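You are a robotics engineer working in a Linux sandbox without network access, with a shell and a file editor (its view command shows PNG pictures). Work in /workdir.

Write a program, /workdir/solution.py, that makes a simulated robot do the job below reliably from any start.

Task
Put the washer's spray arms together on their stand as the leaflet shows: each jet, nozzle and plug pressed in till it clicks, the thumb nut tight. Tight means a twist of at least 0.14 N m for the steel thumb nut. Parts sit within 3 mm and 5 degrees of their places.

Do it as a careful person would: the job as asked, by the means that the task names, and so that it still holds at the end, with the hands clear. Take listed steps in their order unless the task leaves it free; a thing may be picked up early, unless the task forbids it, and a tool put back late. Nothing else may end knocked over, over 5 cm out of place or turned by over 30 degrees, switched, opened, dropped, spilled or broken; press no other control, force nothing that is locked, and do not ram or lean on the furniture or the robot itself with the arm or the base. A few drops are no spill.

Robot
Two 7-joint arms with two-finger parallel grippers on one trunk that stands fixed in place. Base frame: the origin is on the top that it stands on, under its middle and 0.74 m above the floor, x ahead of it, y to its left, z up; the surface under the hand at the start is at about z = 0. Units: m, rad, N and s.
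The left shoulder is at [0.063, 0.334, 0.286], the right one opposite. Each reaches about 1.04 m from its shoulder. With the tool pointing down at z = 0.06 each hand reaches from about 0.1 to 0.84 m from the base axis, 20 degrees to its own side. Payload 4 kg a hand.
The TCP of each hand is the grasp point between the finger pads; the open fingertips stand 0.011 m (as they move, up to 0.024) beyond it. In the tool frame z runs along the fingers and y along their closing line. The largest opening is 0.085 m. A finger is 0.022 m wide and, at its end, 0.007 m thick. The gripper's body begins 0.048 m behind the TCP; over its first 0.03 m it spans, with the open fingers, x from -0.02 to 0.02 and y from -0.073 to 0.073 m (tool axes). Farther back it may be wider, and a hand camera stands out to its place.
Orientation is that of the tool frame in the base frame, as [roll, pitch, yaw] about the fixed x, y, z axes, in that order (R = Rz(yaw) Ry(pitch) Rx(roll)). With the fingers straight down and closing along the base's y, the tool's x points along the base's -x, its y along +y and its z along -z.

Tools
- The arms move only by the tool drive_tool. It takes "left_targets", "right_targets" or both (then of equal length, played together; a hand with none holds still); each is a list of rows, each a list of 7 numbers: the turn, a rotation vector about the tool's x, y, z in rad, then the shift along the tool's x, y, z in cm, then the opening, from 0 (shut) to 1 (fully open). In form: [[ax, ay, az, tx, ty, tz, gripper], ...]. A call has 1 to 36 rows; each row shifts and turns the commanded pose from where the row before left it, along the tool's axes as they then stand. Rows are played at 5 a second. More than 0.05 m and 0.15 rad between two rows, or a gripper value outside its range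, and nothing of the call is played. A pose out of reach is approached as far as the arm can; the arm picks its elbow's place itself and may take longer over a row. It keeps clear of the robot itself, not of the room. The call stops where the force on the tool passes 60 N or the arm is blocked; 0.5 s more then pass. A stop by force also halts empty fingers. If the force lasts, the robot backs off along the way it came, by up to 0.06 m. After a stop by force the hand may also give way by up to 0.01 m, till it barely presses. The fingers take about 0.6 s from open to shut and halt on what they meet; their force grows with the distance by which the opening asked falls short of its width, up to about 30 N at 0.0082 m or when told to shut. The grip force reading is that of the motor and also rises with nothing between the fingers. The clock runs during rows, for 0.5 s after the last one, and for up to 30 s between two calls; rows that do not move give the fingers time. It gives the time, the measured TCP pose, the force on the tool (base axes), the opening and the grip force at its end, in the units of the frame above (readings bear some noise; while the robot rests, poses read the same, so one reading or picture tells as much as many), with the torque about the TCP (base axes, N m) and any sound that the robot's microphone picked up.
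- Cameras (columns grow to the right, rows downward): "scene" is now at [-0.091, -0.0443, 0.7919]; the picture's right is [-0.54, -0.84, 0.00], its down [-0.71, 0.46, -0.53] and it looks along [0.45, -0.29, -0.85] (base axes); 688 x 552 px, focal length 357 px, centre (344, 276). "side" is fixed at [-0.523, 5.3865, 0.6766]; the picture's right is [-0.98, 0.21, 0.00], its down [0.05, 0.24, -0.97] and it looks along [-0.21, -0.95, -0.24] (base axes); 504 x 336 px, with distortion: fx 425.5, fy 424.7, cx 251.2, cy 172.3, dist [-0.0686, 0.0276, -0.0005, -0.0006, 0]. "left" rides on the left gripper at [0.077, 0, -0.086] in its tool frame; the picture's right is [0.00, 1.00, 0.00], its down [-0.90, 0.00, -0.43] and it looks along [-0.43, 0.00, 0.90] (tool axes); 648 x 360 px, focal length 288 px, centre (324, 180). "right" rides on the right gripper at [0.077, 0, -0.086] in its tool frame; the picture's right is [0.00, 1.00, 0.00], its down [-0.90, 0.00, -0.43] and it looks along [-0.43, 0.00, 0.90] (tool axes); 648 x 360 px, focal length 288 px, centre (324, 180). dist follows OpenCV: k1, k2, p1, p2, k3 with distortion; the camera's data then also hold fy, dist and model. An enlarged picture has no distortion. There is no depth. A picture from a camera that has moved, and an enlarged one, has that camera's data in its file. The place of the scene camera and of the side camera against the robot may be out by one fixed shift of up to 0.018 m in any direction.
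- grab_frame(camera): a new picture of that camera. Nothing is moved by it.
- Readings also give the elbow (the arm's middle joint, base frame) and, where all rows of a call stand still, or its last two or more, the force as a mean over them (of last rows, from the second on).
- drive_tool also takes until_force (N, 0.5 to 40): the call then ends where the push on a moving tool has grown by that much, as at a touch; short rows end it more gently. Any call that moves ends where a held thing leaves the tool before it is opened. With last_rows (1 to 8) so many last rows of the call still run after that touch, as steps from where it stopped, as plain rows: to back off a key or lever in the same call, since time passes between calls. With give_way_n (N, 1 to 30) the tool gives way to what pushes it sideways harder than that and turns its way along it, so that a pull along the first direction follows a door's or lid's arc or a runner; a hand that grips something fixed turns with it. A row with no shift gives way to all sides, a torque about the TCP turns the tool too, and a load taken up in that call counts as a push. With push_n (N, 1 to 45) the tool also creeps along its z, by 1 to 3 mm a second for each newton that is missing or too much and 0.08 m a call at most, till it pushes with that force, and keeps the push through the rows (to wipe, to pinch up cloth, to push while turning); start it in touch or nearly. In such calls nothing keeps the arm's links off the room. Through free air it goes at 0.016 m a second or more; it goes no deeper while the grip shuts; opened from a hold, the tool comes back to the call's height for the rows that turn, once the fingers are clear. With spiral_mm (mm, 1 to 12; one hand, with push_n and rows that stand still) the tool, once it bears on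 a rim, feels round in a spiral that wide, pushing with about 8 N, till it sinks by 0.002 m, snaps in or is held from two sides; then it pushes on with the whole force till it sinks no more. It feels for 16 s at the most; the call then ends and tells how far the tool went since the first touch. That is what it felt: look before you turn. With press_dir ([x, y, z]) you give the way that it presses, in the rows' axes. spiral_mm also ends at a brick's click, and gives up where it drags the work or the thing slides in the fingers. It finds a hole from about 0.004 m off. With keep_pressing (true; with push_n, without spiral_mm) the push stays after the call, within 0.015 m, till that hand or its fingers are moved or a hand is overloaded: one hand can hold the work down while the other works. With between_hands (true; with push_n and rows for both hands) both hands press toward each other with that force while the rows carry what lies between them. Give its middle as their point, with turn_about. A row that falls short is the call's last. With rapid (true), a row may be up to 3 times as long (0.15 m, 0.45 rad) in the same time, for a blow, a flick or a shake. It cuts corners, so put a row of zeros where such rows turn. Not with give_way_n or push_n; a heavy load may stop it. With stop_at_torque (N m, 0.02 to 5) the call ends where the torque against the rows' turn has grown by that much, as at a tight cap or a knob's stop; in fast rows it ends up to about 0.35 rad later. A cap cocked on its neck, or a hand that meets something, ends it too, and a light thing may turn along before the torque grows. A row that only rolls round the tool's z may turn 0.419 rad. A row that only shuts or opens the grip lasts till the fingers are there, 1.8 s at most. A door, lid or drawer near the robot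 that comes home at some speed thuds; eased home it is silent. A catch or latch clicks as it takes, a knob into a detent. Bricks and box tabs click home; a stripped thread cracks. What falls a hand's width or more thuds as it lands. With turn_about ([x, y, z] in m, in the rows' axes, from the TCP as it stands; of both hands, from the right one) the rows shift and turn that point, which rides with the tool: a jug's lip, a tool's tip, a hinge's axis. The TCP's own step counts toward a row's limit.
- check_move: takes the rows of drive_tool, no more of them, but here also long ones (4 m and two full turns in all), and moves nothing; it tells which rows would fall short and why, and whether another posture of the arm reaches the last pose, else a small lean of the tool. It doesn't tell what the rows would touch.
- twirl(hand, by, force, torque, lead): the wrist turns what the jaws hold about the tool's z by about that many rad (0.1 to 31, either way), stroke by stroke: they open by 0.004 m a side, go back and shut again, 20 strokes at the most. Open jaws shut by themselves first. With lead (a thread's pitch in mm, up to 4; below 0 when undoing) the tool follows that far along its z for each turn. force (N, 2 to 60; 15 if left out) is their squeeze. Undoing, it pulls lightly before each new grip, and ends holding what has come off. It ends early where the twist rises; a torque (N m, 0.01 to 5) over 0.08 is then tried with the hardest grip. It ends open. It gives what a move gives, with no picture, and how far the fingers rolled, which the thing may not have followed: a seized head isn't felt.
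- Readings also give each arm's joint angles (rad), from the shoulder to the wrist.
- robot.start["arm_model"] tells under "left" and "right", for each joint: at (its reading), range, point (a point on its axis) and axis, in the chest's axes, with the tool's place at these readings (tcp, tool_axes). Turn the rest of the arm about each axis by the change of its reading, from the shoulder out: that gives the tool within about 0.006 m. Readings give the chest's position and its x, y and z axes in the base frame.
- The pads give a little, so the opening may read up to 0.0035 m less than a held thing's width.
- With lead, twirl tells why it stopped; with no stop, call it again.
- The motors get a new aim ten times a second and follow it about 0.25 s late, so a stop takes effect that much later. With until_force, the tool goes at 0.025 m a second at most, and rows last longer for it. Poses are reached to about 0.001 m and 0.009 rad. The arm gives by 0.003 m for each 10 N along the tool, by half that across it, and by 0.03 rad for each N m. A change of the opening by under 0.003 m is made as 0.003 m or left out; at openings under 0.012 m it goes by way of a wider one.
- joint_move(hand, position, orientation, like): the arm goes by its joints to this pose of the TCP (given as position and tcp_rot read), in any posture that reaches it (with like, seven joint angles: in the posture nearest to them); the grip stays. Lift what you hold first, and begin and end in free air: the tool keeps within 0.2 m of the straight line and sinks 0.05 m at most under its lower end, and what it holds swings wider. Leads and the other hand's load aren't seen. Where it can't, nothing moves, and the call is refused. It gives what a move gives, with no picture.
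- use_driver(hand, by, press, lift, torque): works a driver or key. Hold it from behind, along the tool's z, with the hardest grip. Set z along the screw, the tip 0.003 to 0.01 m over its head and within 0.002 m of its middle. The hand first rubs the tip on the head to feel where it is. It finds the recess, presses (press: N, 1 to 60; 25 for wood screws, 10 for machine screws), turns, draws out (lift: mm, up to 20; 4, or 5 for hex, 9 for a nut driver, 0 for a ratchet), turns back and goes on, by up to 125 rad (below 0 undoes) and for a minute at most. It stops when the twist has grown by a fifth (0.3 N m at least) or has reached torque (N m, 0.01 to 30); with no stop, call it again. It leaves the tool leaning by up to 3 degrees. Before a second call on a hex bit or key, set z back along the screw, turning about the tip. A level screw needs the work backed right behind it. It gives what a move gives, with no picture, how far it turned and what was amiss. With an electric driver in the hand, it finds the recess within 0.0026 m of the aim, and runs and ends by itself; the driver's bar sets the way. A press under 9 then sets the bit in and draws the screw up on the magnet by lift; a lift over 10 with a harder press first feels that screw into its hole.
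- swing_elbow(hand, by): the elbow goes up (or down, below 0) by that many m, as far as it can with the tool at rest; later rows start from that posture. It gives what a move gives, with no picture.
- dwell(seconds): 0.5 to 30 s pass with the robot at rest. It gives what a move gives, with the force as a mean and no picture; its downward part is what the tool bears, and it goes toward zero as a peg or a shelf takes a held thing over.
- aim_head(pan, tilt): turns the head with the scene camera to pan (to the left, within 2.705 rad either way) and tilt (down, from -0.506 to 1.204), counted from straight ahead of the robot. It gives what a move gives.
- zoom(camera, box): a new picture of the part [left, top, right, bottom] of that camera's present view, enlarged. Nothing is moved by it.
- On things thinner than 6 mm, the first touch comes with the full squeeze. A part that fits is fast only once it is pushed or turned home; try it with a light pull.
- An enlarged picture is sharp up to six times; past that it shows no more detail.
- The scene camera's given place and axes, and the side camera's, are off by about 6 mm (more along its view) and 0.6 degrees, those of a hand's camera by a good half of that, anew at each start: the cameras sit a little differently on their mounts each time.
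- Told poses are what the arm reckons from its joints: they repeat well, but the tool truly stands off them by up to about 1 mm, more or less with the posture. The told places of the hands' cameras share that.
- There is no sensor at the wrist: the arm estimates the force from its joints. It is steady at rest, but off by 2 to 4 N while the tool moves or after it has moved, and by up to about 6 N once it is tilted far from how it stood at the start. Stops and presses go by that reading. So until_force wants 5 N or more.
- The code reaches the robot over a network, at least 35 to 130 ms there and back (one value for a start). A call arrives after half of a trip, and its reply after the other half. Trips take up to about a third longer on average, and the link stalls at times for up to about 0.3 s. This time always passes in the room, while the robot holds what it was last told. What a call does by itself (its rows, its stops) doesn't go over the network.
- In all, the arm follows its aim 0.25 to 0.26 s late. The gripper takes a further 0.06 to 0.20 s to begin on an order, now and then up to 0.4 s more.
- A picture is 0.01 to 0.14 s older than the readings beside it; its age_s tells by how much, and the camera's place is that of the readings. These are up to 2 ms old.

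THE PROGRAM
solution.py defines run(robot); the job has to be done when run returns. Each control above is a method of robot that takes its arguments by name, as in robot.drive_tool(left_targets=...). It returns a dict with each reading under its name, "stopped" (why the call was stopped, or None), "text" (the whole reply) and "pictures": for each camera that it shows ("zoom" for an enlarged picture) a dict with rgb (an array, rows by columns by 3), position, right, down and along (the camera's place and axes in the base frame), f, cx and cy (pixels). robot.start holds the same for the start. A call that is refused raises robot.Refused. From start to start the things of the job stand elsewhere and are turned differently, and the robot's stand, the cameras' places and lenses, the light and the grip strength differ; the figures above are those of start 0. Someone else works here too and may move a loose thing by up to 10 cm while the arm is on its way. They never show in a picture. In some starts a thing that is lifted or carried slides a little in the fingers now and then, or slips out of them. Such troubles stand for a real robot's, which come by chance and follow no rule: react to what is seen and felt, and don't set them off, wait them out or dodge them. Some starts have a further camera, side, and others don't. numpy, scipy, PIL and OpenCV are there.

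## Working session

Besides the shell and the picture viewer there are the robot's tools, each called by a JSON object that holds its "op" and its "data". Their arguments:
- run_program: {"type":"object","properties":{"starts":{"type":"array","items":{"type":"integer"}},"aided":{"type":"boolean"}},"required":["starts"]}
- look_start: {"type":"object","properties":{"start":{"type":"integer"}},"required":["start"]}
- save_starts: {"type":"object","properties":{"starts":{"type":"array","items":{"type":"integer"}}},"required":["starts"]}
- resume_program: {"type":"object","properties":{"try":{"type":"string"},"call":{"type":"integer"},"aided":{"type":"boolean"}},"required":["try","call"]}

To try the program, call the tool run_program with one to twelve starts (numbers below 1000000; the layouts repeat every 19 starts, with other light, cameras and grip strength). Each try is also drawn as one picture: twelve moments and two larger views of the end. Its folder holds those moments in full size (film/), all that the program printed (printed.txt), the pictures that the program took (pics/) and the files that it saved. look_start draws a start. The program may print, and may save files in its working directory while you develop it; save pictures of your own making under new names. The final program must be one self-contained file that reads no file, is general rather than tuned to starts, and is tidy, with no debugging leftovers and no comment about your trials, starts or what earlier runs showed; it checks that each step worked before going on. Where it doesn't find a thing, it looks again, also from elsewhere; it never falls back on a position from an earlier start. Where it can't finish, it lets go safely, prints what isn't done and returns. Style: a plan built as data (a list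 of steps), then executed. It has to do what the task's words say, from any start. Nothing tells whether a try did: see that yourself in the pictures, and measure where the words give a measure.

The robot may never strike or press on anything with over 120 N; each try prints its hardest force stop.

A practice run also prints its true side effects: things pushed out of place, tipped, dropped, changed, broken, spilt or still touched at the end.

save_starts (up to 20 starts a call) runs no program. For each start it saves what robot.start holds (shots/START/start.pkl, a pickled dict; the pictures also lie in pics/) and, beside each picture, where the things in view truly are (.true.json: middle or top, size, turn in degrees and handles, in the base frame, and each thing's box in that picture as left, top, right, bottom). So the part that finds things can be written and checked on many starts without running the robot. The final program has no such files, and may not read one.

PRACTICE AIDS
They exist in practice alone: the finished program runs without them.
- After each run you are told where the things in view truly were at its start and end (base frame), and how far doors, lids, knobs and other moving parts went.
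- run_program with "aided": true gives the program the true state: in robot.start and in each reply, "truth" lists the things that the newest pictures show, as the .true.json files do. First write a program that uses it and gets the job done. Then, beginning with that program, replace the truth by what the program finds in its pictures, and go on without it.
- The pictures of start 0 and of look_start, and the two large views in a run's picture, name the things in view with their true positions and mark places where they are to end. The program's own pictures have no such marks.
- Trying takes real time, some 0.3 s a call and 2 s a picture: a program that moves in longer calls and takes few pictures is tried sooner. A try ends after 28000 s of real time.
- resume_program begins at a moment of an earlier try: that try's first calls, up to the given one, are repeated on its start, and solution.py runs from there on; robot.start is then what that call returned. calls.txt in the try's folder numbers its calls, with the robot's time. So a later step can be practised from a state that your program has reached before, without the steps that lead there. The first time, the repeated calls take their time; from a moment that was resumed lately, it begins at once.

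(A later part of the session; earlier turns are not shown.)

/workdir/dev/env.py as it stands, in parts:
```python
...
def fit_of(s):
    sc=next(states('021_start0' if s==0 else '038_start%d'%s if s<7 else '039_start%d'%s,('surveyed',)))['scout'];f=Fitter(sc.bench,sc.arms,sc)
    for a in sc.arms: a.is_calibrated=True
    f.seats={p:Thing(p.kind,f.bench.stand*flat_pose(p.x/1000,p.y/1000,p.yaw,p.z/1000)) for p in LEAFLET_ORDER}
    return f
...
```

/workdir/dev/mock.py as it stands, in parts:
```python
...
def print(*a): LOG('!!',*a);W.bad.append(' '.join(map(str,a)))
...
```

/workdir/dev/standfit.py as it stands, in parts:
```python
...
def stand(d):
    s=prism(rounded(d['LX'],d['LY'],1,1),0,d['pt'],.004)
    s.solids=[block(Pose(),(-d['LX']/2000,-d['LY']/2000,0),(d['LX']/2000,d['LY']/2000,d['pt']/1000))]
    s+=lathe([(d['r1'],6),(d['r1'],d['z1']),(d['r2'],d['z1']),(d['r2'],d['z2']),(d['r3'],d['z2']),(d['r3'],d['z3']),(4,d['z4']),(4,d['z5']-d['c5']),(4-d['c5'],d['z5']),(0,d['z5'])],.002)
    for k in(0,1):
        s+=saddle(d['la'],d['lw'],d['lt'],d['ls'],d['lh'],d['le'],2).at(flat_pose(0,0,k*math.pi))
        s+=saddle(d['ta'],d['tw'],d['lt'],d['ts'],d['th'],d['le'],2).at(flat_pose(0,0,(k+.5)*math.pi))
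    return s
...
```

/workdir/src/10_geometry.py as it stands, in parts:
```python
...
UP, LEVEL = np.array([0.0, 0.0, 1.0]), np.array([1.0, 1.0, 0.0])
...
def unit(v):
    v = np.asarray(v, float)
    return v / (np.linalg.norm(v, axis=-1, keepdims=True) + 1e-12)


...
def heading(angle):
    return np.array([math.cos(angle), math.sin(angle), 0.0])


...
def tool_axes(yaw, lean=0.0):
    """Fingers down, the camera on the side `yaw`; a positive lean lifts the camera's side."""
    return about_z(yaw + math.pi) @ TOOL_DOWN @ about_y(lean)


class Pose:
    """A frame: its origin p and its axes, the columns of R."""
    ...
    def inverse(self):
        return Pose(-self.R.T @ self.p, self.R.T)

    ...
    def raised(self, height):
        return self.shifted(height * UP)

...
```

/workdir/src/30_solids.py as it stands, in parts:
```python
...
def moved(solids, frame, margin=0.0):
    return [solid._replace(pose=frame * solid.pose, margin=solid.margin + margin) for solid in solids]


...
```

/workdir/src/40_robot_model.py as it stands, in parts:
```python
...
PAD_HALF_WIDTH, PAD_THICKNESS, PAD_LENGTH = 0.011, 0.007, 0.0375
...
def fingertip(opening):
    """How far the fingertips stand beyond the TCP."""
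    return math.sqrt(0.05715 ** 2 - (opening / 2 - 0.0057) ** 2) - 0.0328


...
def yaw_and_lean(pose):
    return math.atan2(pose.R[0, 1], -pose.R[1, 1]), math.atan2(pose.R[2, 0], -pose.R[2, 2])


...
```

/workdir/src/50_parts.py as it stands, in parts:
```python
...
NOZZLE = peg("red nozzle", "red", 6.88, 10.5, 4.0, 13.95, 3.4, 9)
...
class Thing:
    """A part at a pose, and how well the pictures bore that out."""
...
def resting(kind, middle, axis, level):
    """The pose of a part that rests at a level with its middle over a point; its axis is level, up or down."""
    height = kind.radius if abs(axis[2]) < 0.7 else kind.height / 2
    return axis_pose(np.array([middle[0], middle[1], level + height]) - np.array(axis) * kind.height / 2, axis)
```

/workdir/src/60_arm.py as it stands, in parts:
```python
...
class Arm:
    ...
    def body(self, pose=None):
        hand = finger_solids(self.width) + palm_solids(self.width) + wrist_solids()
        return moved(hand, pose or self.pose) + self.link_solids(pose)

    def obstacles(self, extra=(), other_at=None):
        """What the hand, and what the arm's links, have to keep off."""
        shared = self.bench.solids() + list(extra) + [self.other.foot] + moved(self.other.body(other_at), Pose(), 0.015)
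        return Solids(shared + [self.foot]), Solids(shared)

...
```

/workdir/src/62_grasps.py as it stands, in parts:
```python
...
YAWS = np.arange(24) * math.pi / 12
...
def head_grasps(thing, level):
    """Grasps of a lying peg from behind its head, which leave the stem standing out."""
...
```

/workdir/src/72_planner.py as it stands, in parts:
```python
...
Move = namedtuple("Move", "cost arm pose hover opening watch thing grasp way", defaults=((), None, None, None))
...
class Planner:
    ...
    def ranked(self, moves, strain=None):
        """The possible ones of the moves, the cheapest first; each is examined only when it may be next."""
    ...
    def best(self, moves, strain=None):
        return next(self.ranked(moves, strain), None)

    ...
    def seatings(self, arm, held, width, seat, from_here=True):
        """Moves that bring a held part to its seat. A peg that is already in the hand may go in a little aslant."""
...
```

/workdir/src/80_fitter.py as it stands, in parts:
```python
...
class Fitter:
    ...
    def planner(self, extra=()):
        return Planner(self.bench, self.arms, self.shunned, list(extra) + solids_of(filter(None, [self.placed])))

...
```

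View /workdir/pics/m.png

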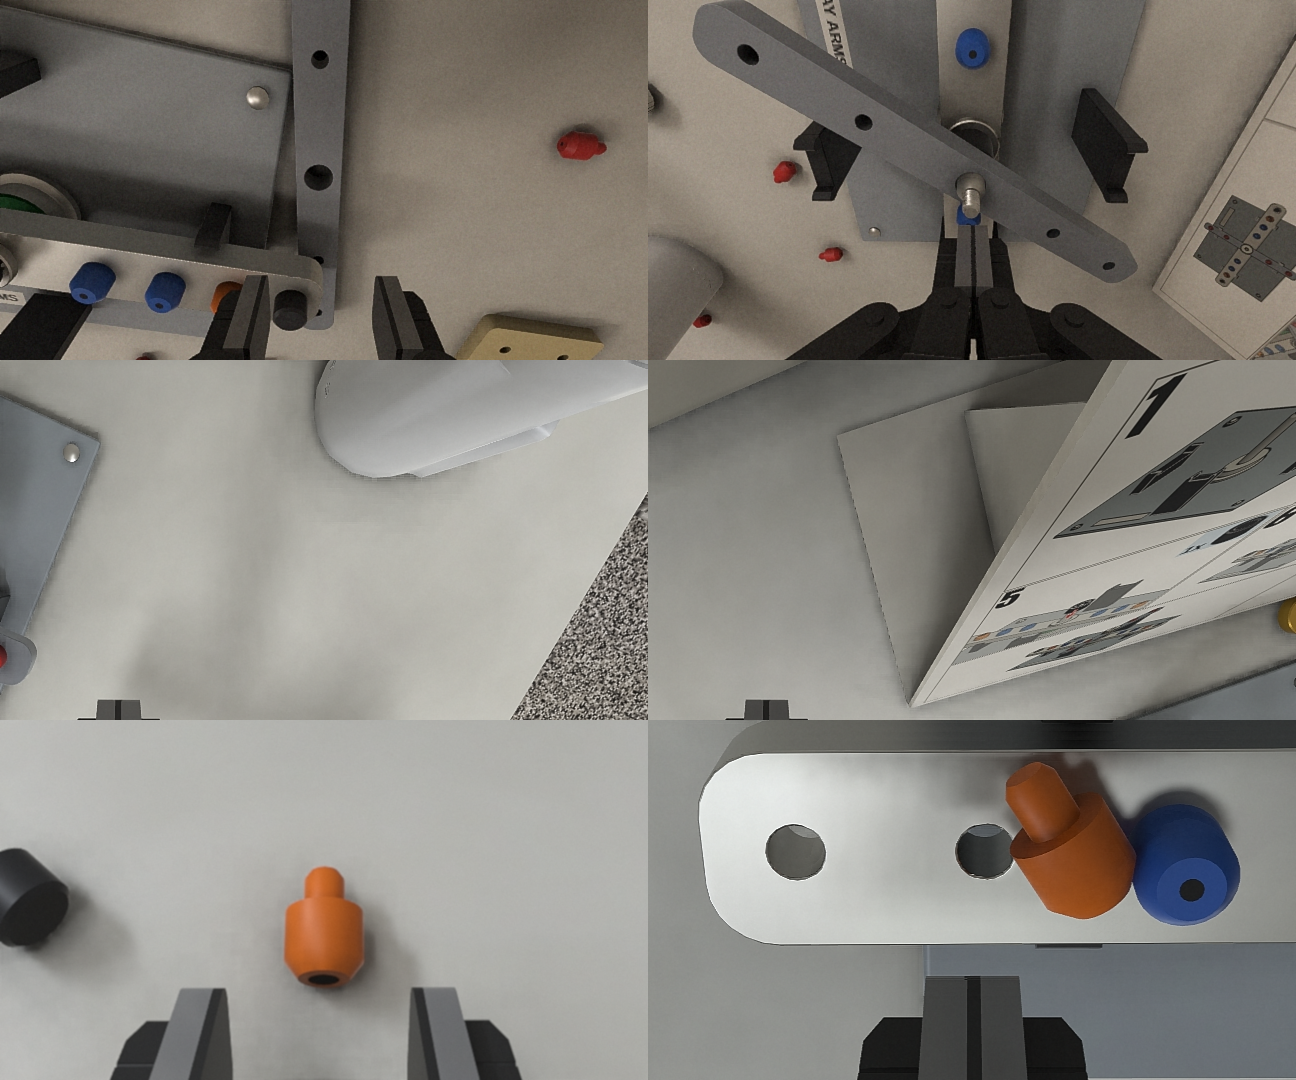

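```bash
cd /workdir && cat src/42_router.py src/52_bench.py src/70_scout.py
```

```text
# ---------------------------------------------------------------- finding a way for an arm

WAY_GAP, WAY_HEIGHT = 0.012, 0.05


def hand_gap(pose, opening, solids, load=None):
    """The least gap between the hand with its load and the solids, or the table under all but the fingers."""
    clusters = hand_balls(round(opening * 1000)) + ([] if load is None else [(load.points, 0.0)])
    gap = min(pose.out(points)[:, 2].min() - radius for points, radius in clusters[1:])
    for points, radius in clusters:
        if gap < 0:
            break
        gap = min(gap, solids.clearance(pose.out(points), radius))
    return gap


class Router:
    """Finds ways, as stops between which all joints turn evenly, on which arm, hand and load keep in the clear."""

    def __init__(self, chain, opening, load, for_hand, for_links):
        self.chain, self.opening, self.load, self.for_hand, self.for_links = chain, opening, load, for_hand, for_links
        self.lowest = np.vstack([hand_balls(round(opening * 1000))[0][0]] + ([load.points] if load else []))

    def gap(self, pose):
        return hand_gap(pose, self.opening, self.for_hand, self.load)

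    def room(self, joints):
        """The tool's pose in a posture; and the gaps round the hand, under it and round the links."""
        tool, links = self.chain.links(joints)
        return tool, np.array([self.gap(tool), tool.out(self.lowest)[:, 2].min(),
                               self.for_links.clearance(*link_balls(links))])

    def is_straight(self, joints, start, goal):
        """Whether the tool may simply go straight to a goal close by."""
        posture = self.chain.posture(goal)
        if posture is None or np.abs(posture - joints).max() > 0.6 or not start.is_near(goal, 0.06, 0.6):
            return False
        least = min(0.004, self.gap(start) - 0.0005, self.gap(goal) - 0.0005)
        return all(self.gap(pose) >= least for pose in straight(start, goal, 0.006, 0.04))

    def is_free(self, first, last):
        """Whether there is room between two postures: near them as much as they have, and more farther on."""
        tools = [self.chain.forward(first + share * (last - first))[0] for share in np.linspace(0, 1, 5)]
        length = sum(np.dot(a.apart(b), (1.0, 0.2)) for a, b in zip(tools, tools[1:]))
        ends = [self.room(first), self.room(last)]
        shares = (1 - np.cos(math.pi * ticks(length + 0.05, 0.014))) / 2
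        for share in itertools.chain(*(shares[k::4] for k in (2, 0, 1, 3))):
            tool, gaps = self.room(first + share * (last - first))
            needs = [room - 0.001 + np.linalg.norm(tool.p - end.p) * np.array([0.06, 0.3, 0.0]) for end, room in ends]
            if np.any(gaps < np.min(needs + [(WAY_GAP, WAY_HEIGHT, WAY_GAP)], axis=0)):
                return False
        return True

    def stops(self, poses):
        """Those of the poses at which the arm may stop on its way, each with its posture."""
        postures = [(pose, self.chain.posture(pose)) for pose in poses]
        return [(pose, joints) for pose, joints in postures
                if self.chain.slack(joints) > 0.12 and self.room(joints)[1].min() > 0.003]

    def step_back(self, joints, pose):
        """A pose close by that is less cramped than a tight spot; None if the spot is not tight or there is none."""
        def comfort(posture):
            return np.minimum(self.room(posture)[1], (0.02, WAY_HEIGHT, 0.02)) @ (1.0, 0.2, 1.0)

        steps = [pose.shifted(0.03 * unit(way)) for way in itertools.product((-1, 0, 1), (-1, 0, 1), (0.2, 1))]
        stops = sorted(self.stops(steps), key=lambda stop: -comfort(stop[1]))
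        least = comfort(joints) + 0.001
        return next((step for step, posture in stops
                     if comfort(posture) > least and self.is_straight(joints, pose, step)), None)

    def stops_over(self, pose):
        inward = unit(self.chain.shoulder - pose.p) * LEVEL
        return self.stops([pose.raised(height) for height in (0.035, 0.08, 0.14, 0.22)]
                          + [pose.shifted(-0.08 * pose.R[:, 2]), pose.shifted(0.1 * UP + 0.08 * inward)])

    def stops_between(self, first, last):
        """Stops with the fingers down, high over the bench."""
        poses = []
        for share, roll_share, (radius, height) in itertools.product(
                (0.0, 0.5, 1.0), (0.0, 1.0), ((0.45, 0.22), (0.3, 0.3), (0.45, 0.38))):
            bearing = self.chain.sense * (first[0] + share * (last[0] - first[0]))
            roll = self.chain.sense * (first[6] + roll_share * (last[6] - first[6]))
            poses.append(Pose(self.chain.shoulder + radius * heading(bearing), tool_axes(bearing + roll)).at_height(height))
        return self.stops(poses)

    def ways(self, joints, start, goal):
        """Ways from a posture, in which the tool is at `start`, to a goal; the quickest first."""
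        first, last = (start, joints), (goal, self.chain.posture(goal))
        if last[1] is None or self.gap(goal) < 0:
            return
        choices = [[[]] + [[stop] for stop in stops] for stops in (
            self.stops_over(start), self.stops_between(joints, last[1]), self.stops_over(goal))]
        ways = [list(zip([first, *up, *across, *down], [*up, *across, *down, last]))
                for up, across, down in itertools.product(*choices)]
        verdicts = {}
        for way in sorted(ways, key=lambda legs: sum(0.3 + np.abs(b[1] - a[1]).max() for a, b in legs)):
            for a, b in sorted(way, key=lambda leg: verdicts.get((leg[0][0], leg[1][0]), 0.5)):
                if (a[0], b[0]) not in verdicts:
                    verdicts[a[0], b[0]] = self.is_free(a[1], b[1])
                if not verdicts[a[0], b[0]]:
                    break
            else:
                yield [stop for a, b in way for stop in self.pieces(a[1], b[1]) + [b]]

    def pieces(self, first, last):
        """Stops that part a long swing, so that the tool never strays far from a straight line."""
        for count in itertools.count(1):
            postures = np.linspace(first, last, 2 * count + 1)
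            tools = [self.chain.forward(joints)[0] for joints in postures]
            strays = np.array([b.p - (a.p + c.p) / 2 for a, b, c in zip(tools[::2], tools[1::2], tools[2::2])])
            if np.linalg.norm(strays, axis=1).max() < 0.15 and strays[:, 2].min() > -0.035:
                return list(zip(tools, postures))[2:-1:2]
# ---------------------------------------------------------------- what is known of the bench

WORK_AREA = np.array([(-0.45, -0.62), (0.4, 0.64)])
BOARD_TOP = 0.014


class Bench:
    """The stand; the leaflet and the work place, given in the stand's frame; and the parts, loose or fitted."""

    def __init__(self, stand, leaflet):
        self.stand, self.leaflet = stand, leaflet
        self.boards, self.loose, self.fitted = [], [], []
        self.chart = Chart(stand.p[:2] + WORK_AREA[0], stand.p[:2] + WORK_AREA[1], 0.003)
        self.wood = np.zeros(self.chart.shape, bool)

    def holds(self, points, border=0.0):
        local = self.stand.into(points)[..., :2]
        return np.all((local > WORK_AREA[0] + border) & (local < WORK_AREA[1] - border), axis=-1)

    def furniture(self):
        """The skirting, the walls, the next work place, the robot's mast and the leaflet."""
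        stand = self.stand
        solids = [block(stand, (0.41, -1.0, 0.0), (0.6, 2.0, 0.1), 0.005),
                  block(stand, (0.42, -1.0, 0.0), (0.6, 2.0, 1.5), 0.008),
                  block(stand, (-1.0, -0.8, 0.0), (0.6, -0.635, 1.5), 0.015),
                  block(stand, (0.1, 0.68, 0.0), (0.41, 1.6, 0.27), 0.015),
                  block(stand, (-0.45, 0.68, 0.0), (0.1, 1.6, 0.06), 0.015),
                  drum(Pose(), 0.051, 0.0, 0.09, 0.003),
                  block(Pose(), (-0.16, -0.028, 0.085), (0.079, 0.028, 0.111), 0.004),
                  block(Pose(), (-0.12, -0.02, 0.1), (0.02, 0.02, 0.6), 0.02),
                  block(Pose(), (-0.12, -0.045, 0.6), (0.045, 0.045, 0.9), 0.015)]
        return solids + moved(LEAFLET.solids, stand * self.leaflet, 0.009)

    def solids(self):
        plate, *uprights = moved(STAND.solids, self.stand)
        return (self.furniture() + self.boards + [plate] + moved(uprights, Pose(), 0.001)
                + solids_of(self.loose, 0.001) + solids_of(self.fitted))

    def shelves(self):
        """The level faces that a part may lie on, as boxes, the highest first."""
        boxes = moved(STAND.solids[:1], self.stand) + self.boards
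        boxes += [thing.solids()[-1] for thing in self.loose + self.fitted if thing.kind.form == "bar"]
        return sorted(boxes, key=lambda shelf: -shelf.pose.p[2] - shelf.half[2])

    def levels_along(self, view, pixel, height):
        """Each level on which a thing may rest that shows at a pixel with a point `height` over its foot,
        with that point."""
        found = []
        for shelf in self.shelves():
            level = shelf.pose.p[2] + shelf.half[2]
            point = view.on_plane(pixel, level + height)
            if level + height < view.eye.p[2] and np.all(np.abs(shelf.pose.into(point)[:2]) < shelf.half[:2]):
                found.append((level, point))
                if level < 0.03:
                    return found
        return found + [(0.0, view.on_plane(pixel, height))]

    def level_under(self, thing):
        for shelf in self.shelves():
            level = shelf.pose.p[2] + shelf.half[2]
            if level < thing.middle[2] and np.all(np.abs(shelf.pose.into(thing.middle)[:2]) < shelf.half[:2]):
                return level
        return 0.0

    def note_boards(self, view, is_wood, is_clear):
        """Add a view's wooden pixels to the chart, and box in each wooden patch."""
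        points = np.concatenate([self.chart.points(0.002), self.chart.points(BOARD_TOP)])
        seen, wood = (np.minimum(*np.split(view.sample(np.float32(mask), view.pixels(points), cv2.BORDER_CONSTANT), 2))
                      for mask in (is_clear, is_wood))
        is_steep = unit(view.eye.p - self.chart.points(0.0))[..., 2] > 0.65
        self.wood = np.where(is_steep & (seen > 0.99), wood > 0.3, self.wood)
        patches = ndimage.binary_opening(ndimage.binary_closing(self.wood), iterations=2)
        labels, count = ndimage.label(patches)
        self.boards = []
        for label in range(1, count + 1):
            cells = np.argwhere(labels == label)
            if len(cells) * self.chart.cell ** 2 > 0.0015:
                (x, y), sides, angle = cv2.minAreaRect(self.chart.place(cells, 0.0)[:, :2].astype(np.float32))
                half = np.array(sides) / 2 + self.chart.cell / 2
                frame = flat_pose(x, y, math.radians(angle))
                self.boards.append(block(frame, (*-half, 0.0), (*half, BOARD_TOP), 0.001))

    def note(self, thing):
        """Take in a sighting: of things that claim the same room, a bar stays, or else the better seen one."""
        def rank(one):
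            return one.kind.form == "bar", one.merit

        rivals = [known for known in self.loose
                  if known.kind is thing.kind and thing.kind.form == "bar" or known.overlaps(thing)]
        if all(rank(thing) > rank(rival) for rival in rivals):
            self.loose = [known for known in self.loose if known not in rivals] + [thing]

    @contextlib.contextmanager
    def without(self, thing):
        loose = self.loose
        self.loose = [other for other in loose if other is not thing]
        try:
            yield
        finally:
            self.loose = loose

    def of_kind(self, kind):
        return [thing for thing in self.loose if thing.kind is kind]
# ---------------------------------------------------------------- looking round

SURVEY_BOXES = ((0, 0, 396, 220), (252, 0, 648, 220))


class Scout:
    """Takes the hands' cameras over the bench, and notes what they show."""

    def __init__(self, bench, arms):
        self.bench, self.arms = bench, arms
        self.kinds = KINDS

    def outlooks(self, arms, points, height, twist):
        """Poses in which a camera looks down from a height, each with its arm and the points that it would show."""
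        pitch = height / 3.6
        targets = np.unique(np.round(points[:, :2] / pitch), axis=0) * pitch
        fixed = self.bench.furniture() + [arm.foot for arm in self.arms]
        for arm in arms:
            for_hand, for_links = arm.obstacles(other_at=arm.other.home)
            for target, yaw in itertools.product(targets, twist + np.arange(8) * math.pi / 4):
                axes = tool_axes(yaw, 0.27)
                pose = Pose((*(target - 0.06 * height * heading(yaw)[:2]), height) - axes @ CAMERA_MOUNT.p, axes)
                if arm.ease(pose, for_links) > 0.3 and hand_gap(pose, arm.opening, for_hand) > 0.02:
                    eye, (u, v) = pose.out(CAMERA_MOUNT.p), arm.frame_pixels(pose, points).T
                    shown = (np.abs(u - FRAME[0] / 2) < 260) & (v > 22) & (v < 198)
                    if shown.any():
                        shown[shown] = ~Solids(fixed + arm.link_solids(pose)).hide(eye, points[shown], 0.012)
                        yield arm, pose, shown

    def views_of(self, points, height, twist=0.0, least=0.008, arms=None):
        """Go from outlook to outlook, the most telling first, till the points are seen; yields the views of each."""
        outlooks, unseen = list(self.outlooks(arms or self.arms, points, height, twist)), np.ones(len(points), bool)

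        def worth(outlook):
            arm, pose, shown = outlook
            distance, angle = arm.pose.apart(pose)
            return np.sum(shown & unseen) / (1 + 0.4 * distance + 0.08 * angle + 0.3 * (not arm.other.is_parked))

        while outlooks:
            outlooks.sort(key=worth)
            arm, pose, shown = outlooks.pop()
            if np.sum(shown & unseen) <= least * len(points):
                return
            arm.take_turn()
            if not arm.travel(pose):
                outlooks = [o for o in outlooks if o[0] is not arm or not o[1].is_near(pose, 0.15, 0.4)]
                continue
            if not arm.is_calibrated and not arm.held:
                arm.calibrate()
            if arm.is_calibrated:
                unseen &= ~shown
                yield [arm.look(box) for box in SURVEY_BOXES]

    def area(self, low=WORK_AREA[0], high=WORK_AREA[1], cell=0.04):
        """Points spread over a part of the work place, but for those under the furniture."""
        points = self.bench.stand.out(Chart(np.add(low, cell / 2), high, cell).points(0.01).reshape(-1, 3))
        solids = Solids(self.bench.furniture() + [arm.foot for arm in self.arms])
        return points[(solids.distances(points).min(0) > 0) & self.bench.holds(points)]

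    def place_stand(self):
        """Measure the stand with a hand's camera. Tells whether that worked."""
        bench = self.bench
        for twist in (0.0, 0.4):
            for views in self.views_of(self.area(-PLATE_HALF, PLATE_HALF), 0.43, twist):
                starts = scan(STAND, [bench.stand], views, (0.036, 0.036, 0), 0.003, count=3)
                stand = best_fit(STAND, starts, views, freedom((0.01, 0.01, 0.0002), (0.0003, 0.0003, 0.03)))
                if stand.support > 0.3 and stand.seen > 0.6:
                    bench.stand = flat_pose(*stand.pose.p[:2], stand.pose.yaw)
                    return True
        return False

    def take_in(self, views, focus=None):
        for view in views:
            Survey(view, self.bench).take_in(self.kinds, focus)

    def survey(self, wanted):
        """Look over the work place; its rim only if parts are still missing."""
        for low, high in ((WORK_AREA[0] + 0.09, WORK_AREA[1] - 0.11), WORK_AREA):
            for views in self.views_of(self.area(low, high), 0.45, least=0.025):
                self.take_in(views)
            if all(len(self.bench.of_kind(kind)) >= wanted.count(kind) for kind in wanted):
                return

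    def calibrate(self):
        """See to it that the camera of each arm is calibrated, over the bench."""
        for arm in self.arms:
            if not arm.is_calibrated:
                self.take_in(next(self.views_of(self.area(), 0.36, arms=[arm]), []))

    def search(self, kind, count=1, near=None):
        """Look round a place, or else everywhere, from other sides and closer by, till so many loose parts of a kind
        are known."""
        rounds = [(self.area(), 0.42, 0.4), (self.area(cell=0.03), 0.28, 0.0), (self.area(cell=0.03), 0.33, 0.4)]
        if near is not None:
            middle = self.bench.stand.into(near)[:2]
            rounds = [(self.area(middle - 0.14, middle + 0.14, 0.02), 0.36, 0.0)]
        for points, height, twist in rounds:
            for views in self.views_of(points, height, twist):
                self.take_in(views)
                if len(self.bench.of_kind(kind)) >= count:
                    return
```

```bash
cd /workdir && cat src/54_detect.py src/40_robot_model.py
```

```text
# ---------------------------------------------------------------- finding things in pictures

HUES = {"red": (-60, -12), "orange": (-16, 17), "yellow": (5, 50), "green": (75, 145), "blue": (160, 215)}
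NEW_MERIT, KNOWN_MERIT = 0.47, 0.33


def plate_places(view):
    """The likeliest places of the stand's grey-blue plate in a picture of the head's camera, with their scores."""
    chart = Chart((0.1, -0.9), (0.8, 0.9), 0.004)
    pixels = view.pixels(chart.points(PLATE_TOP))
    colours, inside = view.sample(view.log, pixels), view.holds(pixels)
    if not inside.any():
        return []
    bright, warm, _ = shades(colours - np.median(colours[inside], 0))
    plate = np.clip((-warm - 0.06) / 0.1, 0, 1) * (bright < 0.05) * (bright > -1.0) * (warm > -0.6) * inside
    beyond = (np.abs(np.stack(np.indices((91, 91)), -1) - 45) * chart.cell - PLATE_HALF).max(-1)
    within, around = beyond < 0, (beyond > 0.004) & (beyond < 0.03)
    kernel = within / within.sum() - around / around.sum()
    scores = cv2.filter2D(plate.astype(np.float32), -1, kernel.astype(np.float32), borderType=cv2.BORDER_CONSTANT)
    return [(score, chart.place(cell[::-1], 0.0)) for score, cell in peaks(scores, 30, 0.2)[:2]]


def find_bench(view):
    """The bench round the stand and the leaflet that a view of the head's camera shows, or None."""
    for _, place in plate_places(view):
        starts = scan(STAND, [flat_pose(*place[:2], a) for a in (-0.06, 0, 0.06)], [view], (0.03, 0.03, 0), 0.003, count=3)
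        stand = best_fit(STAND, starts, [view], freedom((0.01, 0.01, 0.006), (0.008, 0.008, 0.02)), reaches=(4, 3, 2))
        poses = [stand.pose * flat_pose(0.19, 0, a) for a in np.linspace(-0.2, 0.2, 9)]
        starts = scan(LEAFLET, poses, [view], (0.08, 0.12, 0), 0.005, count=5)
        leaflet = best_fit(LEAFLET, starts, [view], freedom((0.01, 0.01, 0.002), (0.005, 0.01, 0.04)), reaches=(4, 3, 2))
        if min(stand.support, leaflet.support) > 0.45 and min(stand.seen, leaflet.seen) > 0.4:
            behind = stand.pose.inverse() * leaflet.pose
            return Bench(flat_pose(*stand.pose.p[:2], stand.pose.yaw), flat_pose(*behind.p[:2], behind.yaw))
    return None


def camera_mount(pictures):
    """Where a hand's camera truly sits, from pictures of the finger pads, each with its opening."""
    sights = [(pad_shape(opening), View(picture, CAMERA_MOUNT)) for picture, opening in pictures]
    starts = scan(sights[0][0], [Pose()], [sights[0][1]], (0.012, 0.012, 0.012), 0.0015, count=3)
    fits = [fit(sights, Pose(), freedom([0.005] * 3, [0.007] * 3), None, start, (12, 8, 4, 3, 2)) for start in starts]
    best = max(fits, key=lambda result: result.support)
    return best.pose.inverse() * CAMERA_MOUNT, best.support


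def peaks(image, radius, least):
    """The local maxima of an image over `least`, highest first, as (value, (column, row))."""
    is_top = (image >= ndimage.maximum_filter(image, 2 * round(radius) + 1)) & (image > least)
    labels, count = ndimage.label(is_top)
    found = [(float(image[round(v), round(u)]), np.array([u, v]))
             for v, u in ndimage.center_of_mass(is_top, labels, range(1, count + 1))]
    return sorted(found, key=lambda entry: -entry[0])


class Survey:
    """One view of the bench, read for the parts that lie in it."""

    def __init__(self, view, bench):
        self.view, self.bench, self.masks = view, bench, {}
        self.fixed = moved(STAND.solids[1:], bench.stand) + solids_of(bench.fitted)
        self.known = self.fixed + bench.furniture() + view.screen.members
        ground = view.on_plane(np.stack(np.indices((view.height, view.width))[::-1], -1), 0.0)
        bars = solids_of(thing for thing in bench.fitted if thing.kind.form == "bar")
        hidden = view.cover(solids_of(thing for thing in bench.fitted if thing.kind.form != "bar")
                            + bench.furniture() + view.screen.members) | view.cover(self.fixed) & ~view.cover(bars)
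        self.is_clear = bench.holds(ground) & ~ndimage.binary_dilation(hidden, iterations=2)
        self.scale = 1 / view.pixel_size(ground[view.height // 2, view.width // 2])
        table = self.is_clear & ~view.cover(bench.shelves())
        self.table_share = table.mean()
        white = np.median(view.log[table if self.table_share > 0.05 else np.ones_like(table)], 0)
        self.bright, warm, green = shades(view.log - white)
        self.hue, self.strength = np.degrees(np.arctan2(1.15 * green, warm)), np.hypot(1.15 * green, warm)

    def darkness(self, size):
        """By how much each pixel is darker than what lies round it within `size`."""
        across = 2 * round(size * self.scale / 2) + 1
        return cv2.morphologyEx(self.bright, cv2.MORPH_BLACKHAT, np.ones((across, across), np.uint8))

    def hue_between(self, low, high):
        return (self.hue - low) % 360 < high - low

    def mask(self, colour):
        if colour not in self.masks:
            self.masks[colour] = self.pixels_of(colour)
        return self.masks[colour]

    def pixels_of(self, colour):
        if colour == "black":
            return (self.strength < 0.45) & ((self.darkness(0.06) > 0.55) | (self.bright < -1.2))
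        if colour == "wood":
            return (self.strength > 0.2) & (self.strength < 0.8) & self.hue_between(5, 55) & (self.bright > -0.95)
        return (self.strength > 0.45) & self.hue_between(*HUES[colour])

    def blobs(self, colour, size):
        """The pixels round which a colour gathers."""
        share = cv2.GaussianBlur((self.mask(colour) & self.is_clear).astype(np.float32), (0, 0), size * self.scale)
        return [pixel for _, pixel in peaks(share, 1.6 * size * self.scale, 0.3)[:10]]

    def holes(self):
        """The pixels of small dark spots."""
        dark = cv2.GaussianBlur(self.darkness(0.02) * (self.strength < 0.9), (0, 0), 0.002 * self.scale)
        return [pixel for _, pixel in peaks(dark * self.is_clear, 0.008 * self.scale, 0.25)[:60]]

    def colour_match(self, thing):
        """How well a thing's outline is filled by its colour, and no more than that, from 0 to 1."""
        if thing.kind.colour in ("steel", "grey"):
            body = self.view.cover(thing.solids()) & self.is_clear
            return float(np.mean(self.strength[body] < 0.33)) if body.any() else 0.0
        body, mask = self.view.cover(thing.solids()), self.mask(thing.kind.colour)
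        outside = ndimage.distance_transform_edt(~body) / self.scale
        inside, around = body & self.is_clear, (outside > 0.002) & (outside < 0.006) & self.is_clear
        if not inside.any() or not around.any():
            return 0.0
        return min(1.0, mask[inside].mean() / (0.85 if thing.kind.form == "peg" else 0.7)) * (1 - mask[around].mean())

    def judge(self, kind, starts):
        """The thing of this kind that fits best from one of these poses, with its merit."""
        result = best_fit(kind.shape, starts, [self.view], lying_freedom(kind), Solids(self.known), (4, 3, 2))
        thing = Thing(kind, result.pose)
        thing.merit = result.support * self.colour_match(thing) * min(1.0, result.seen / (0.55 if kind.form == "bar" else 0.8))
        return thing

    def small_part(self, kind, pixel, height):
        """The best reading of a blob as a washer or peg: upright, on its head or on its side."""
        tried = []
        for level, point in self.bench.levels_along(self.view, pixel, height):
            postures = [[UP] if kind.form == "washer" else [-UP]]
            if kind.form == "peg" or kind is SLEEVE:
                postures.append([heading(a) for a in np.arange(24 if kind.form == "peg" else 12) * math.pi / 12])
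            for axes in postures:
                poses = [resting(kind, point, axis, level) for axis in axes]
                reach = 0.6 * kind.radius
                tried.append(self.judge(kind, scan(kind.shape, poses, [self.view], (reach, reach, 0), 0.0012, count=2)))
        return max(tried, key=lambda thing: thing.merit)

    def bar(self, kind, holes):
        """The bar whose row of holes lies best on the dark spots, or None."""
        spots = np.array([self.view.on_plane(pixel, kind.height) for pixel in holes]).reshape(-1, 3)
        places, found = np.array(kind.holes + [0.0]), []
        for a, b in itertools.combinations(spots, 2):
            gap = np.linalg.norm(b - a)
            for first in places[np.abs(places[None] - places[:, None] - gap).min(1) < 0.003] if gap > 0.025 else ():
                row = a + (places - first)[:, None] * (b - a) / gap
                misses = np.linalg.norm(row[:, None] - spots, axis=2).min(1)
                if np.sum(misses < 0.004) >= 3:
                    pose = flat_pose(*row[-1, :2], math.atan2(b[1] - a[1], b[0] - a[0]))
                    found.append((np.maximum(1 - misses / 0.008, 0).sum(), pose))
        starts = []
        for _, pose in sorted(found, key=lambda entry: -entry[0]):
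            if len(starts) < 4 and all(np.linalg.norm(pose.p - start.p) > 0.01 for start in starts):
                starts.append(pose)
        return max((self.judge(kind, [start]) for start in starts), key=lambda thing: thing.merit, default=None)

    def sightings(self, kind, holes):
        if kind.form == "bar":
            return [thing for thing in [self.bar(kind, holes)] if thing]
        if kind is NUT:
            bars = [thing for thing in self.bench.loose + self.bench.fitted if thing.kind.form == "bar"]
            drilled = self.view.cover(self.bench.boards + solids_of(bars))
            return [self.small_part(kind, pixel, kind.height) for pixel in holes
                    if not drilled[round(pixel[1]), round(pixel[0])]]
        size = (0.55 if kind.form == "peg" else 0.75) * kind.radius
        return [self.small_part(kind, pixel, kind.height / 2) for pixel in self.blobs(kind.colour, size)]

    def is_in_view(self, thing):
        others = Solids(self.known + solids_of(known for known in self.bench.loose if known is not thing))
        share = visible_edges(thing.kind.shape, thing.pose, self.view, others)[-1]
        return share > (0.6 if thing.kind.form == "bar" else 0.85)

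    def take_in(self, kinds, focus=None):
        """Note the boards and the parts of these kinds, in place of the focus and of all that should be in view."""
        bench, holes = self.bench, self.holes()
        if self.table_share > 0.3:
            bench.note_boards(self.view, self.mask("wood"), self.is_clear)
        for kind in kinds:
            expected = [thing for thing in bench.of_kind(kind) if thing is focus or self.is_in_view(thing)]
            bench.loose = [thing for thing in bench.loose if thing not in expected]
            found = [thing for thing in self.sightings(kind, holes) if thing.merit > NEW_MERIT]
            again = [self.judge(kind, [thing.pose.raised(bench.level_under(thing) - thing.foot)]) for thing in expected]
            for thing in found + [thing for thing in again if thing.merit > KNOWN_MERIT]:
                if bench.holds(thing.middle) and not thing.sinks_into(self.fixed):
                    bench.note(thing)


def lying_freedom(kind):
    """How far the pose of a part that rests on the bench may be off a first guess."""
    return freedom((0.004, 0.004, 0.0006), (0.004, 0.004, {"washer": 0.03, "bar": 0.03, "peg": 0.2}[kind.form]))
# ---------------------------------------------------------------- the robot's shape and kinematics

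WIDEST = 0.085
PAD_HALF_WIDTH, PAD_THICKNESS, PAD_LENGTH = 0.011, 0.007, 0.0375
LINK_RADII = (0.056, 0.052, 0.048)
JOINT_STIFFNESS = np.array([1100.0] * 4 + [500.0] * 3)
TOOL_GIVE = np.diag([0.00015, 0.00015, 0.0003])


def fingertip(opening):
    """How far the fingertips stand beyond the TCP."""
    return math.sqrt(0.05715 ** 2 - (opening / 2 - 0.0057) ** 2) - 0.0328


def finger_solids(opening):
    tip, inner, tool = fingertip(opening), opening / 2, Pose()
    solids = []
    for side in (1, -1):
        solids += [block(tool, (-PAD_HALF_WIDTH, side * inner, tip - PAD_LENGTH),
                         (PAD_HALF_WIDTH, side * (inner + PAD_THICKNESS), tip)),
                   block(tool, (-0.0085, side * (inner + PAD_THICKNESS), tip - PAD_LENGTH),
                         (0.0085, side * (inner + 0.0135), tip - 0.0065))]
    return solids


def palm_solids(opening):
    """The heel of the hand, its palm and the finger links, in the tool's frame."""
    tip, inner, tool = fingertip(opening), opening / 2, Pose()
    solids = [block(tool, (-0.019, -0.02, -0.062), (0.019, 0.02, -0.046)),
              block(tool, (-0.019, -0.04, -0.1), (0.019, 0.04, -0.062))]
    for side in (1, -1):
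        hinge, knee = (0.0, side * (inner + 0.008), tip - 0.043), (0.0, side * (inner + 0.025), tip - 0.052)
        knuckle = (0.0, side * (0.057 + 0.11 * opening), -0.062 - 0.25 * opening)
        for a, b, half_width in ((hinge, knee, 0.0135), (knee, knuckle, 0.0135),
                                 (knuckle, (0.0, side * 0.03, -0.088), 0.008),
                                 (hinge, (0.0, side * 0.0127, -0.083), 0.0195)):
            length = np.linalg.norm(np.subtract(b, a))
            along = unit(np.subtract(b, a))
            frame = Pose(a, np.column_stack([(1.0, 0.0, 0.0), np.cross(along, (1.0, 0.0, 0.0)), along]))
            solids.append(block(frame, (-half_width, -0.006, -0.005), (half_width, 0.006, length + 0.005)))
    return solids


def wrist_solids():
    """The gripper's body, and the cameras and the box that stand out from it, in the tool's frame."""
    tool = Pose()
    return [drum(tool, 0.039, -0.2, -0.098),
            block(tool, (-0.056, -0.019, -0.118), (-0.031, 0.019, -0.08)),
            block(CAMERA_MOUNT, (-0.015, -0.014, -0.027), (0.015, 0.014, -0.001)),
            rod((0.037, 0.0, -0.118), (0.07, 0.0, -0.103), 0.007),
            block(tool, (0.036, -0.046, -0.166), (0.081, 0.046, -0.134))]


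@functools.lru_cache(maxsize=None)
def hand_balls(opening_mm):
    """The hand as clusters of (points, radius) in the tool's frame: fingers, heel, palm and wrist."""
    opening = opening_mm / 1000
    heel, *palm = palm_solids(opening)
    return [(np.vstack([surface(solid, spacing) for solid in solids]), radius)
            for solids, spacing, radius in ((finger_solids(opening), 0.0075, 0.0), ([heel], 0.007, 0.002),
                                            (palm, 0.014, 0.002), (wrist_solids(), 0.018, 0.004))]


class Chain:
    """The kinematics of one arm."""

    def __init__(self, model, chest):
        self.axes = unit(model["axis"]) @ chest.R.T
        self.points = chest.out(model["point"])
        self.zero = np.array(model["at"])
        self.limits = np.array(model["range"])
        self.tool = chest * Pose(model["tcp"], Rotation.from_matrix(np.transpose(model["tool_axes"])).as_matrix())
        self.sense = np.sign(self.axes[0, 2])
        self.shoulder = np.array([*self.points[0, :2], self.points[1, 2]])
        self.upper, self.fore, self.hand = np.linalg.norm(
            np.diff([self.points[1], self.points[3], self.points[5], self.tool.p], axis=0), axis=1)

    def forward(self, joints):
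        """The tool's pose, the elbow and the wrist."""
        R, shift, points = np.eye(3), np.zeros(3), []
        for axis, point, angle in zip(self.axes, self.points, joints - self.zero):
            points.append(shift + R @ point)
            R = R @ turn(axis * angle)
            shift = points[-1] - R @ point
        return Pose(shift, R) * self.tool, points[3], points[5]

    def posture(self, pose):
        """The joints that give a pose with the elbow as high as it goes; None if the pose is out of reach."""
        x, y, z = pose.p - self.hand * pose.R[:, 2] - self.shoulder
        cosine = (x * x + y * y + z * z - self.upper ** 2 - self.fore ** 2) / (2 * self.upper * self.fore)
        if abs(cosine) >= 1:
            return None
        bend, bearing = math.acos(cosine), math.atan2(y, x)
        pitch = math.atan2(math.hypot(x, y), z) - math.atan2(self.fore * math.sin(bend), self.upper + self.fore * cosine)
        wrist = (about_z(bearing) @ about_y(pitch + bend)).T @ pose.R * (-1, -1, 1)
        twist, roll = math.atan2(wrist[1, 2], wrist[0, 2]), math.atan2(wrist[2, 1], -wrist[2, 0])
        wrist_bend = math.atan2(math.hypot(wrist[0, 2], wrist[1, 2]), wrist[2, 2])
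        return np.array([self.sense * bearing, pitch, 0.0, bend, -self.sense * twist, wrist_bend, -self.sense * roll])

    def slack(self, joints):
        """How far a posture is from the joints' ends, from a stretched elbow or wrist and from having the wrist
        over or behind the shoulder, in rad."""
        if joints is None:
            return -1.0
        outreach = self.upper * math.sin(joints[1]) + self.fore * math.sin(joints[1] + joints[3])
        return min(*(self.limits[:, 1] - np.abs(joints)), joints[3] - 0.25, joints[5] - 0.3,
                   5 * (outreach - 0.14), 2.2 - abs(joints[0]))

    def give(self, joints, point):
        """How far a point of the tool yields to a force, as a matrix in m for each N."""
        tool = self.forward(joints)[0]
        levers = 1000 * np.array([self.forward(joints + step)[0].out(point) - tool.out(point) for step in np.eye(7) / 1000])
        return levers.T @ (levers / JOINT_STIFFNESS[:, None]) + tool.R @ TOOL_GIVE @ tool.R.T

    def links(self, joints):
        """The tool's pose; and upper arm, forearm and wrist as (from, to, radius)."""
        tool, elbow, wrist = self.forward(joints)
        return tool, list(zip((self.shoulder, elbow, wrist), (elbow, wrist, tool.out((0.0, 0.0, -0.2))), LINK_RADII))


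def link_balls(links):
    steps = np.linspace(0.0, 1.0, 9)[:, None]
    return (np.vstack([a + steps * (b - a) for a, b, _ in links]),
            np.repeat([radius for _, _, radius in links], len(steps)))


def yaw_and_lean(pose):
    return math.atan2(pose.R[0, 1], -pose.R[1, 1]), math.atan2(pose.R[2, 0], -pose.R[2, 2])


def straight(start, goal, step=0.045, angle=0.14):
    """Poses along the straight way to a goal."""
    shift, rotation = goal.p - start.p, turn_of(start.R.T @ goal.R)
    count = max(1, math.ceil(np.linalg.norm(shift) / step), math.ceil(np.linalg.norm(rotation) / angle))
    return [Pose(start.p + shift * k / count, start.R @ turn(rotation * k / count)) for k in range(1, count + 1)]
```

```bash
cd /workdir && cp -r src backup/src_041 && cat dev/ed.py && cat > /tmp/t.py <<'E'
exec(open('/workdir/dev/env.py').read())
def presses(P,top,arms,leans=(0.0, 0.35, -0.35, 0.7, -0.7,1.0)):
    for arm, yaw, lean in itertools.product(arms, YAWS, leans):
        axes = tool_axes(yaw, lean)
        tip = (-np.sign(lean) * (PAD_HALF_WIDTH - 0.001), 0.0, fingertip(0.0))
        pose = Pose(top + 0.002 * UP - axes @ tip, axes)
        hover = pose.raised(0.024)
        yield Move(1.5 * abs(lean), arm, pose, hover, 0.0, [])
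seen=set()
for s in range(19):
    f=fit_of(s);b=f.bench
    key=tuple(np.round(b.stand.p[:2]*20))
    seats=list(f.seats.values());b.loose=[];b.fitted=seats[:14]
    for a in f.arms: a.aim=a.home;a.drift=np.zeros(3);a.readings[a.side+'_gripper_width']=.014
    th=Thing(NOZZLE,resting(NOZZLE,(0.3,0,0),heading(0),0));g=next(head_grasps(th,0));held=Thing(NOZZLE,g.pose.inverse()*th.pose)
    out=[];t=time.time()
    for seat in seats[14:16]:
      for arm in f.arms:
        P=f.planner();best=None;n=0;first=None
        for m in P.ranked(P.seatings(arm,held,g.width,seat,False)):
            first=m.cost if first is None else first
            if best and best[0]<m.cost: break
            Q=copy.copy(P);h=arm.other;Q.obstacles={h:h.obstacles(moved(arm.body(m.hover),Pose(),.02),m.pose)}
            spot=b.stand.p+UP*.096-.08*unit((seat.pose.p-b.stand.p)*LEVEL)
            hm=Q.best(presses(Q,spot,[h]));n+=1
            if hm and (best is None or m.cost+hm.cost<best[0]): best=(m.cost+hm.cost,m,hm)
        out.append('%s%s %s'%(arm.side[0],'+' if seat is seats[14] else '-','--' if first is None else '%.1f/'%first+('none' if not best else '%.1f(y%.0f h y%.0f l%.0f)'%(best[0],math.degrees(yaw_and_lean(best[1].pose)[0]),*np.degrees(yaw_and_lean(best[2].pose))))))
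    print(s,np.round(b.stand.p[:2],2),' | '.join(out),'%.0fs'%(time.time()-t))
E
python3 /tmp/t.py
```

```text
import os
def _p(p): return p if os.path.exists(p) else '/workdir/src/%s.py'%p
def sub(p,a,b):
    p=_p(p);s=open(p).read();assert a in s,(p,a);open(p,'w').write(s.replace(a,b))
def between(p,a,b,new):
    p=_p(p);s=open(p).read();i=s.index(a);j=s.index(b,i) if b else len(s);open(p,'w').write(s[:i]+new+s[j:])
0 [ 0.38 -0.45] l+ 0.1/0.7(y105 h y-60 l-20) | r+ 0.0/1.3(y-120 h y60 l-40) | l- 0.0/0.2(y60 h y-0 l0) | r- 0.0/1.2(y-90 h y135 l-40) 2s
1 [ 0.38 -0.15] l+ 0.0/0.5(y45 h y-0 l-20) | r+ 0.0/0.2(y-105 h y180 l0) | l- 0.0/0.2(y45 h y-0 l0) | r- 0.0/0.2(y120 h y-0 l0) 4s
2 [ 0.37 -0.15] l+ 0.0/0.5(y45 h y-0 l-20) | r+ 0.0/0.2(y-105 h y180 l0) | l- 0.0/0.2(y45 h y-0 l0) | r- 0.0/0.2(y120 h y-0 l0) 3s
3 [ 0.38 -0.25] l+ 0.0/0.5(y60 h y-0 l-20) | r+ 0.0/0.2(y-105 h y180 l0) | l- 0.0/0.2(y45 h y-0 l0) | r- 0.0/0.7(y-45 h y75 l-20) 3s
4 [ 0.27 -0.05] l+ 0.0/0.4(y45 h y-0 l0) | r+ 0.0/0.2(y-75 h y-0 l0) | l- 0.0/0.3(y45 h y-0 l0) | r- 0.0/0.7(y75 h y60 l-20) 3s
5 [ 0.37 -0.15] l+ 0.0/0.5(y45 h y-0 l-20) | r+ 0.0/0.2(y-105 h y180 l0) | l- 0.0/0.2(y45 h y-0 l0) | r- 0.0/0.2(y120 h y-0 l0) 3s
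6 [ 0.37 -0.45] l+ 0.0/0.7(y105 h y-60 l-20) | r+ 0.0/1.3(y30 h y60 l-40) | l- 0.0/0.2(y60 h y-0 l0) | r- 0.0/1.2(y-90 h y135 l-40) 2s
7 [ 0.33 -0.1 ] l+ 0.0/0.5(y30 h y-0 l-20) | r+ 0.0/0.2(y-90 h y-0 l0) | l- 0.0/0.2(y45 h y-0 l0) | r- 0.0/0.6(y-45 h y-0 l0) 3s
8 [0.37 0.  ] l+ 0.0/0.2(y30 h y-0 l0) | r+ 0.0/0.2(y-90 h y-0 l0) | l- 0.0/0.2(y45 h y-0 l0) | r- 0.0/0.2(y-45 h y-0 l0) 5s
9 [0.37 0.15] l+ 0.0/0.2(y30 h y-0 l0) | r+ 0.0/0.5(y-75 h y-0 l-20) | l- 0.0/0.2(y-120 h y-0 l0) | r- 0.0/0.2(y-60 h y-0 l0) 4s
10 [ 0.32 -0.1 ] l+ 0.0/0.5(y60 h y-0 l-20) | r+ 0.0/0.2(y-90 h y-0 l0) | l- 0.0/0.2(y45 h y-0 l0) | r- 0.0/0.6(y-45 h y-0 l0) 3s
11 [ 0.38 -0.  ] l+ 0.0/0.2(y30 h y-0 l0) | r+ 0.0/0.2(y-90 h y-0 l0) | l- 0.0/0.2(y45 h y-0 l0) | r- 0.0/0.2(y-45 h y-0 l0) 4s
12 [ 0.32 -0.1 ] l+ 0.0/0.5(y60 h y-0 l-20) | r+ 0.0/0.2(y-90 h y-0 l0) | l- 0.0/0.2(y45 h y-0 l0) | r- 0.0/0.6(y-45 h y-0 l0) 3s
13 [ 0.37 -0.25] l+ 0.0/0.5(y60 h y-0 l-20) | r+ 0.0/0.2(y-105 h y180 l0) | l- 0.0/0.2(y45 h y-0 l0) | r- 0.0/0.7(y-45 h y75 l-20) 3s
14 [ 0.37 -0.35] l+ 0.0/0.6(y75 h y-0 l-20) | r+ 0.0/0.5(y-120 h y60 l-20) | l- 0.0/0.2(y45 h y-0 l0) | r- 0.0/0.5(y-60 h y-60 l20) 2s
15 [ 0.38 -0.05] l+ 0.0/0.2(y30 h y-0 l0) | r+ 0.0/0.2(y-90 h y-0 l0) | l- 0.0/0.2(y45 h y-0 l0) | r- 0.0/0.2(y-45 h y-0 l0) 4s
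16 [ 0.38 -0.15] l+ 0.0/0.5(y45 h y-0 l-20) | r+ 0.0/0.2(y-105 h y180 l0) | l- 0.0/0.2(y45 h y-0 l0) | r- 0.0/0.2(y120 h y-0 l0) 4s
17 [ 0.37 -0.35] l+ 0.0/0.6(y75 h y-0 l-20) | r+ 0.0/0.5(y-120 h y60 l-20) | l- 0.0/0.2(y45 h y-0 l0) | r- 0.0/0.5(y-60 h y-60 l20) 2s
18 [ 0.38 -0.05] l+ 0.0/0.2(y30 h y-0 l0) | r+ 0.0/0.2(y-90 h y-0 l0) | l- 0.0/0.2(y45 h y-0 l0) | r- 0.0/0.2(y-45 h y-0 l0) 5s
```

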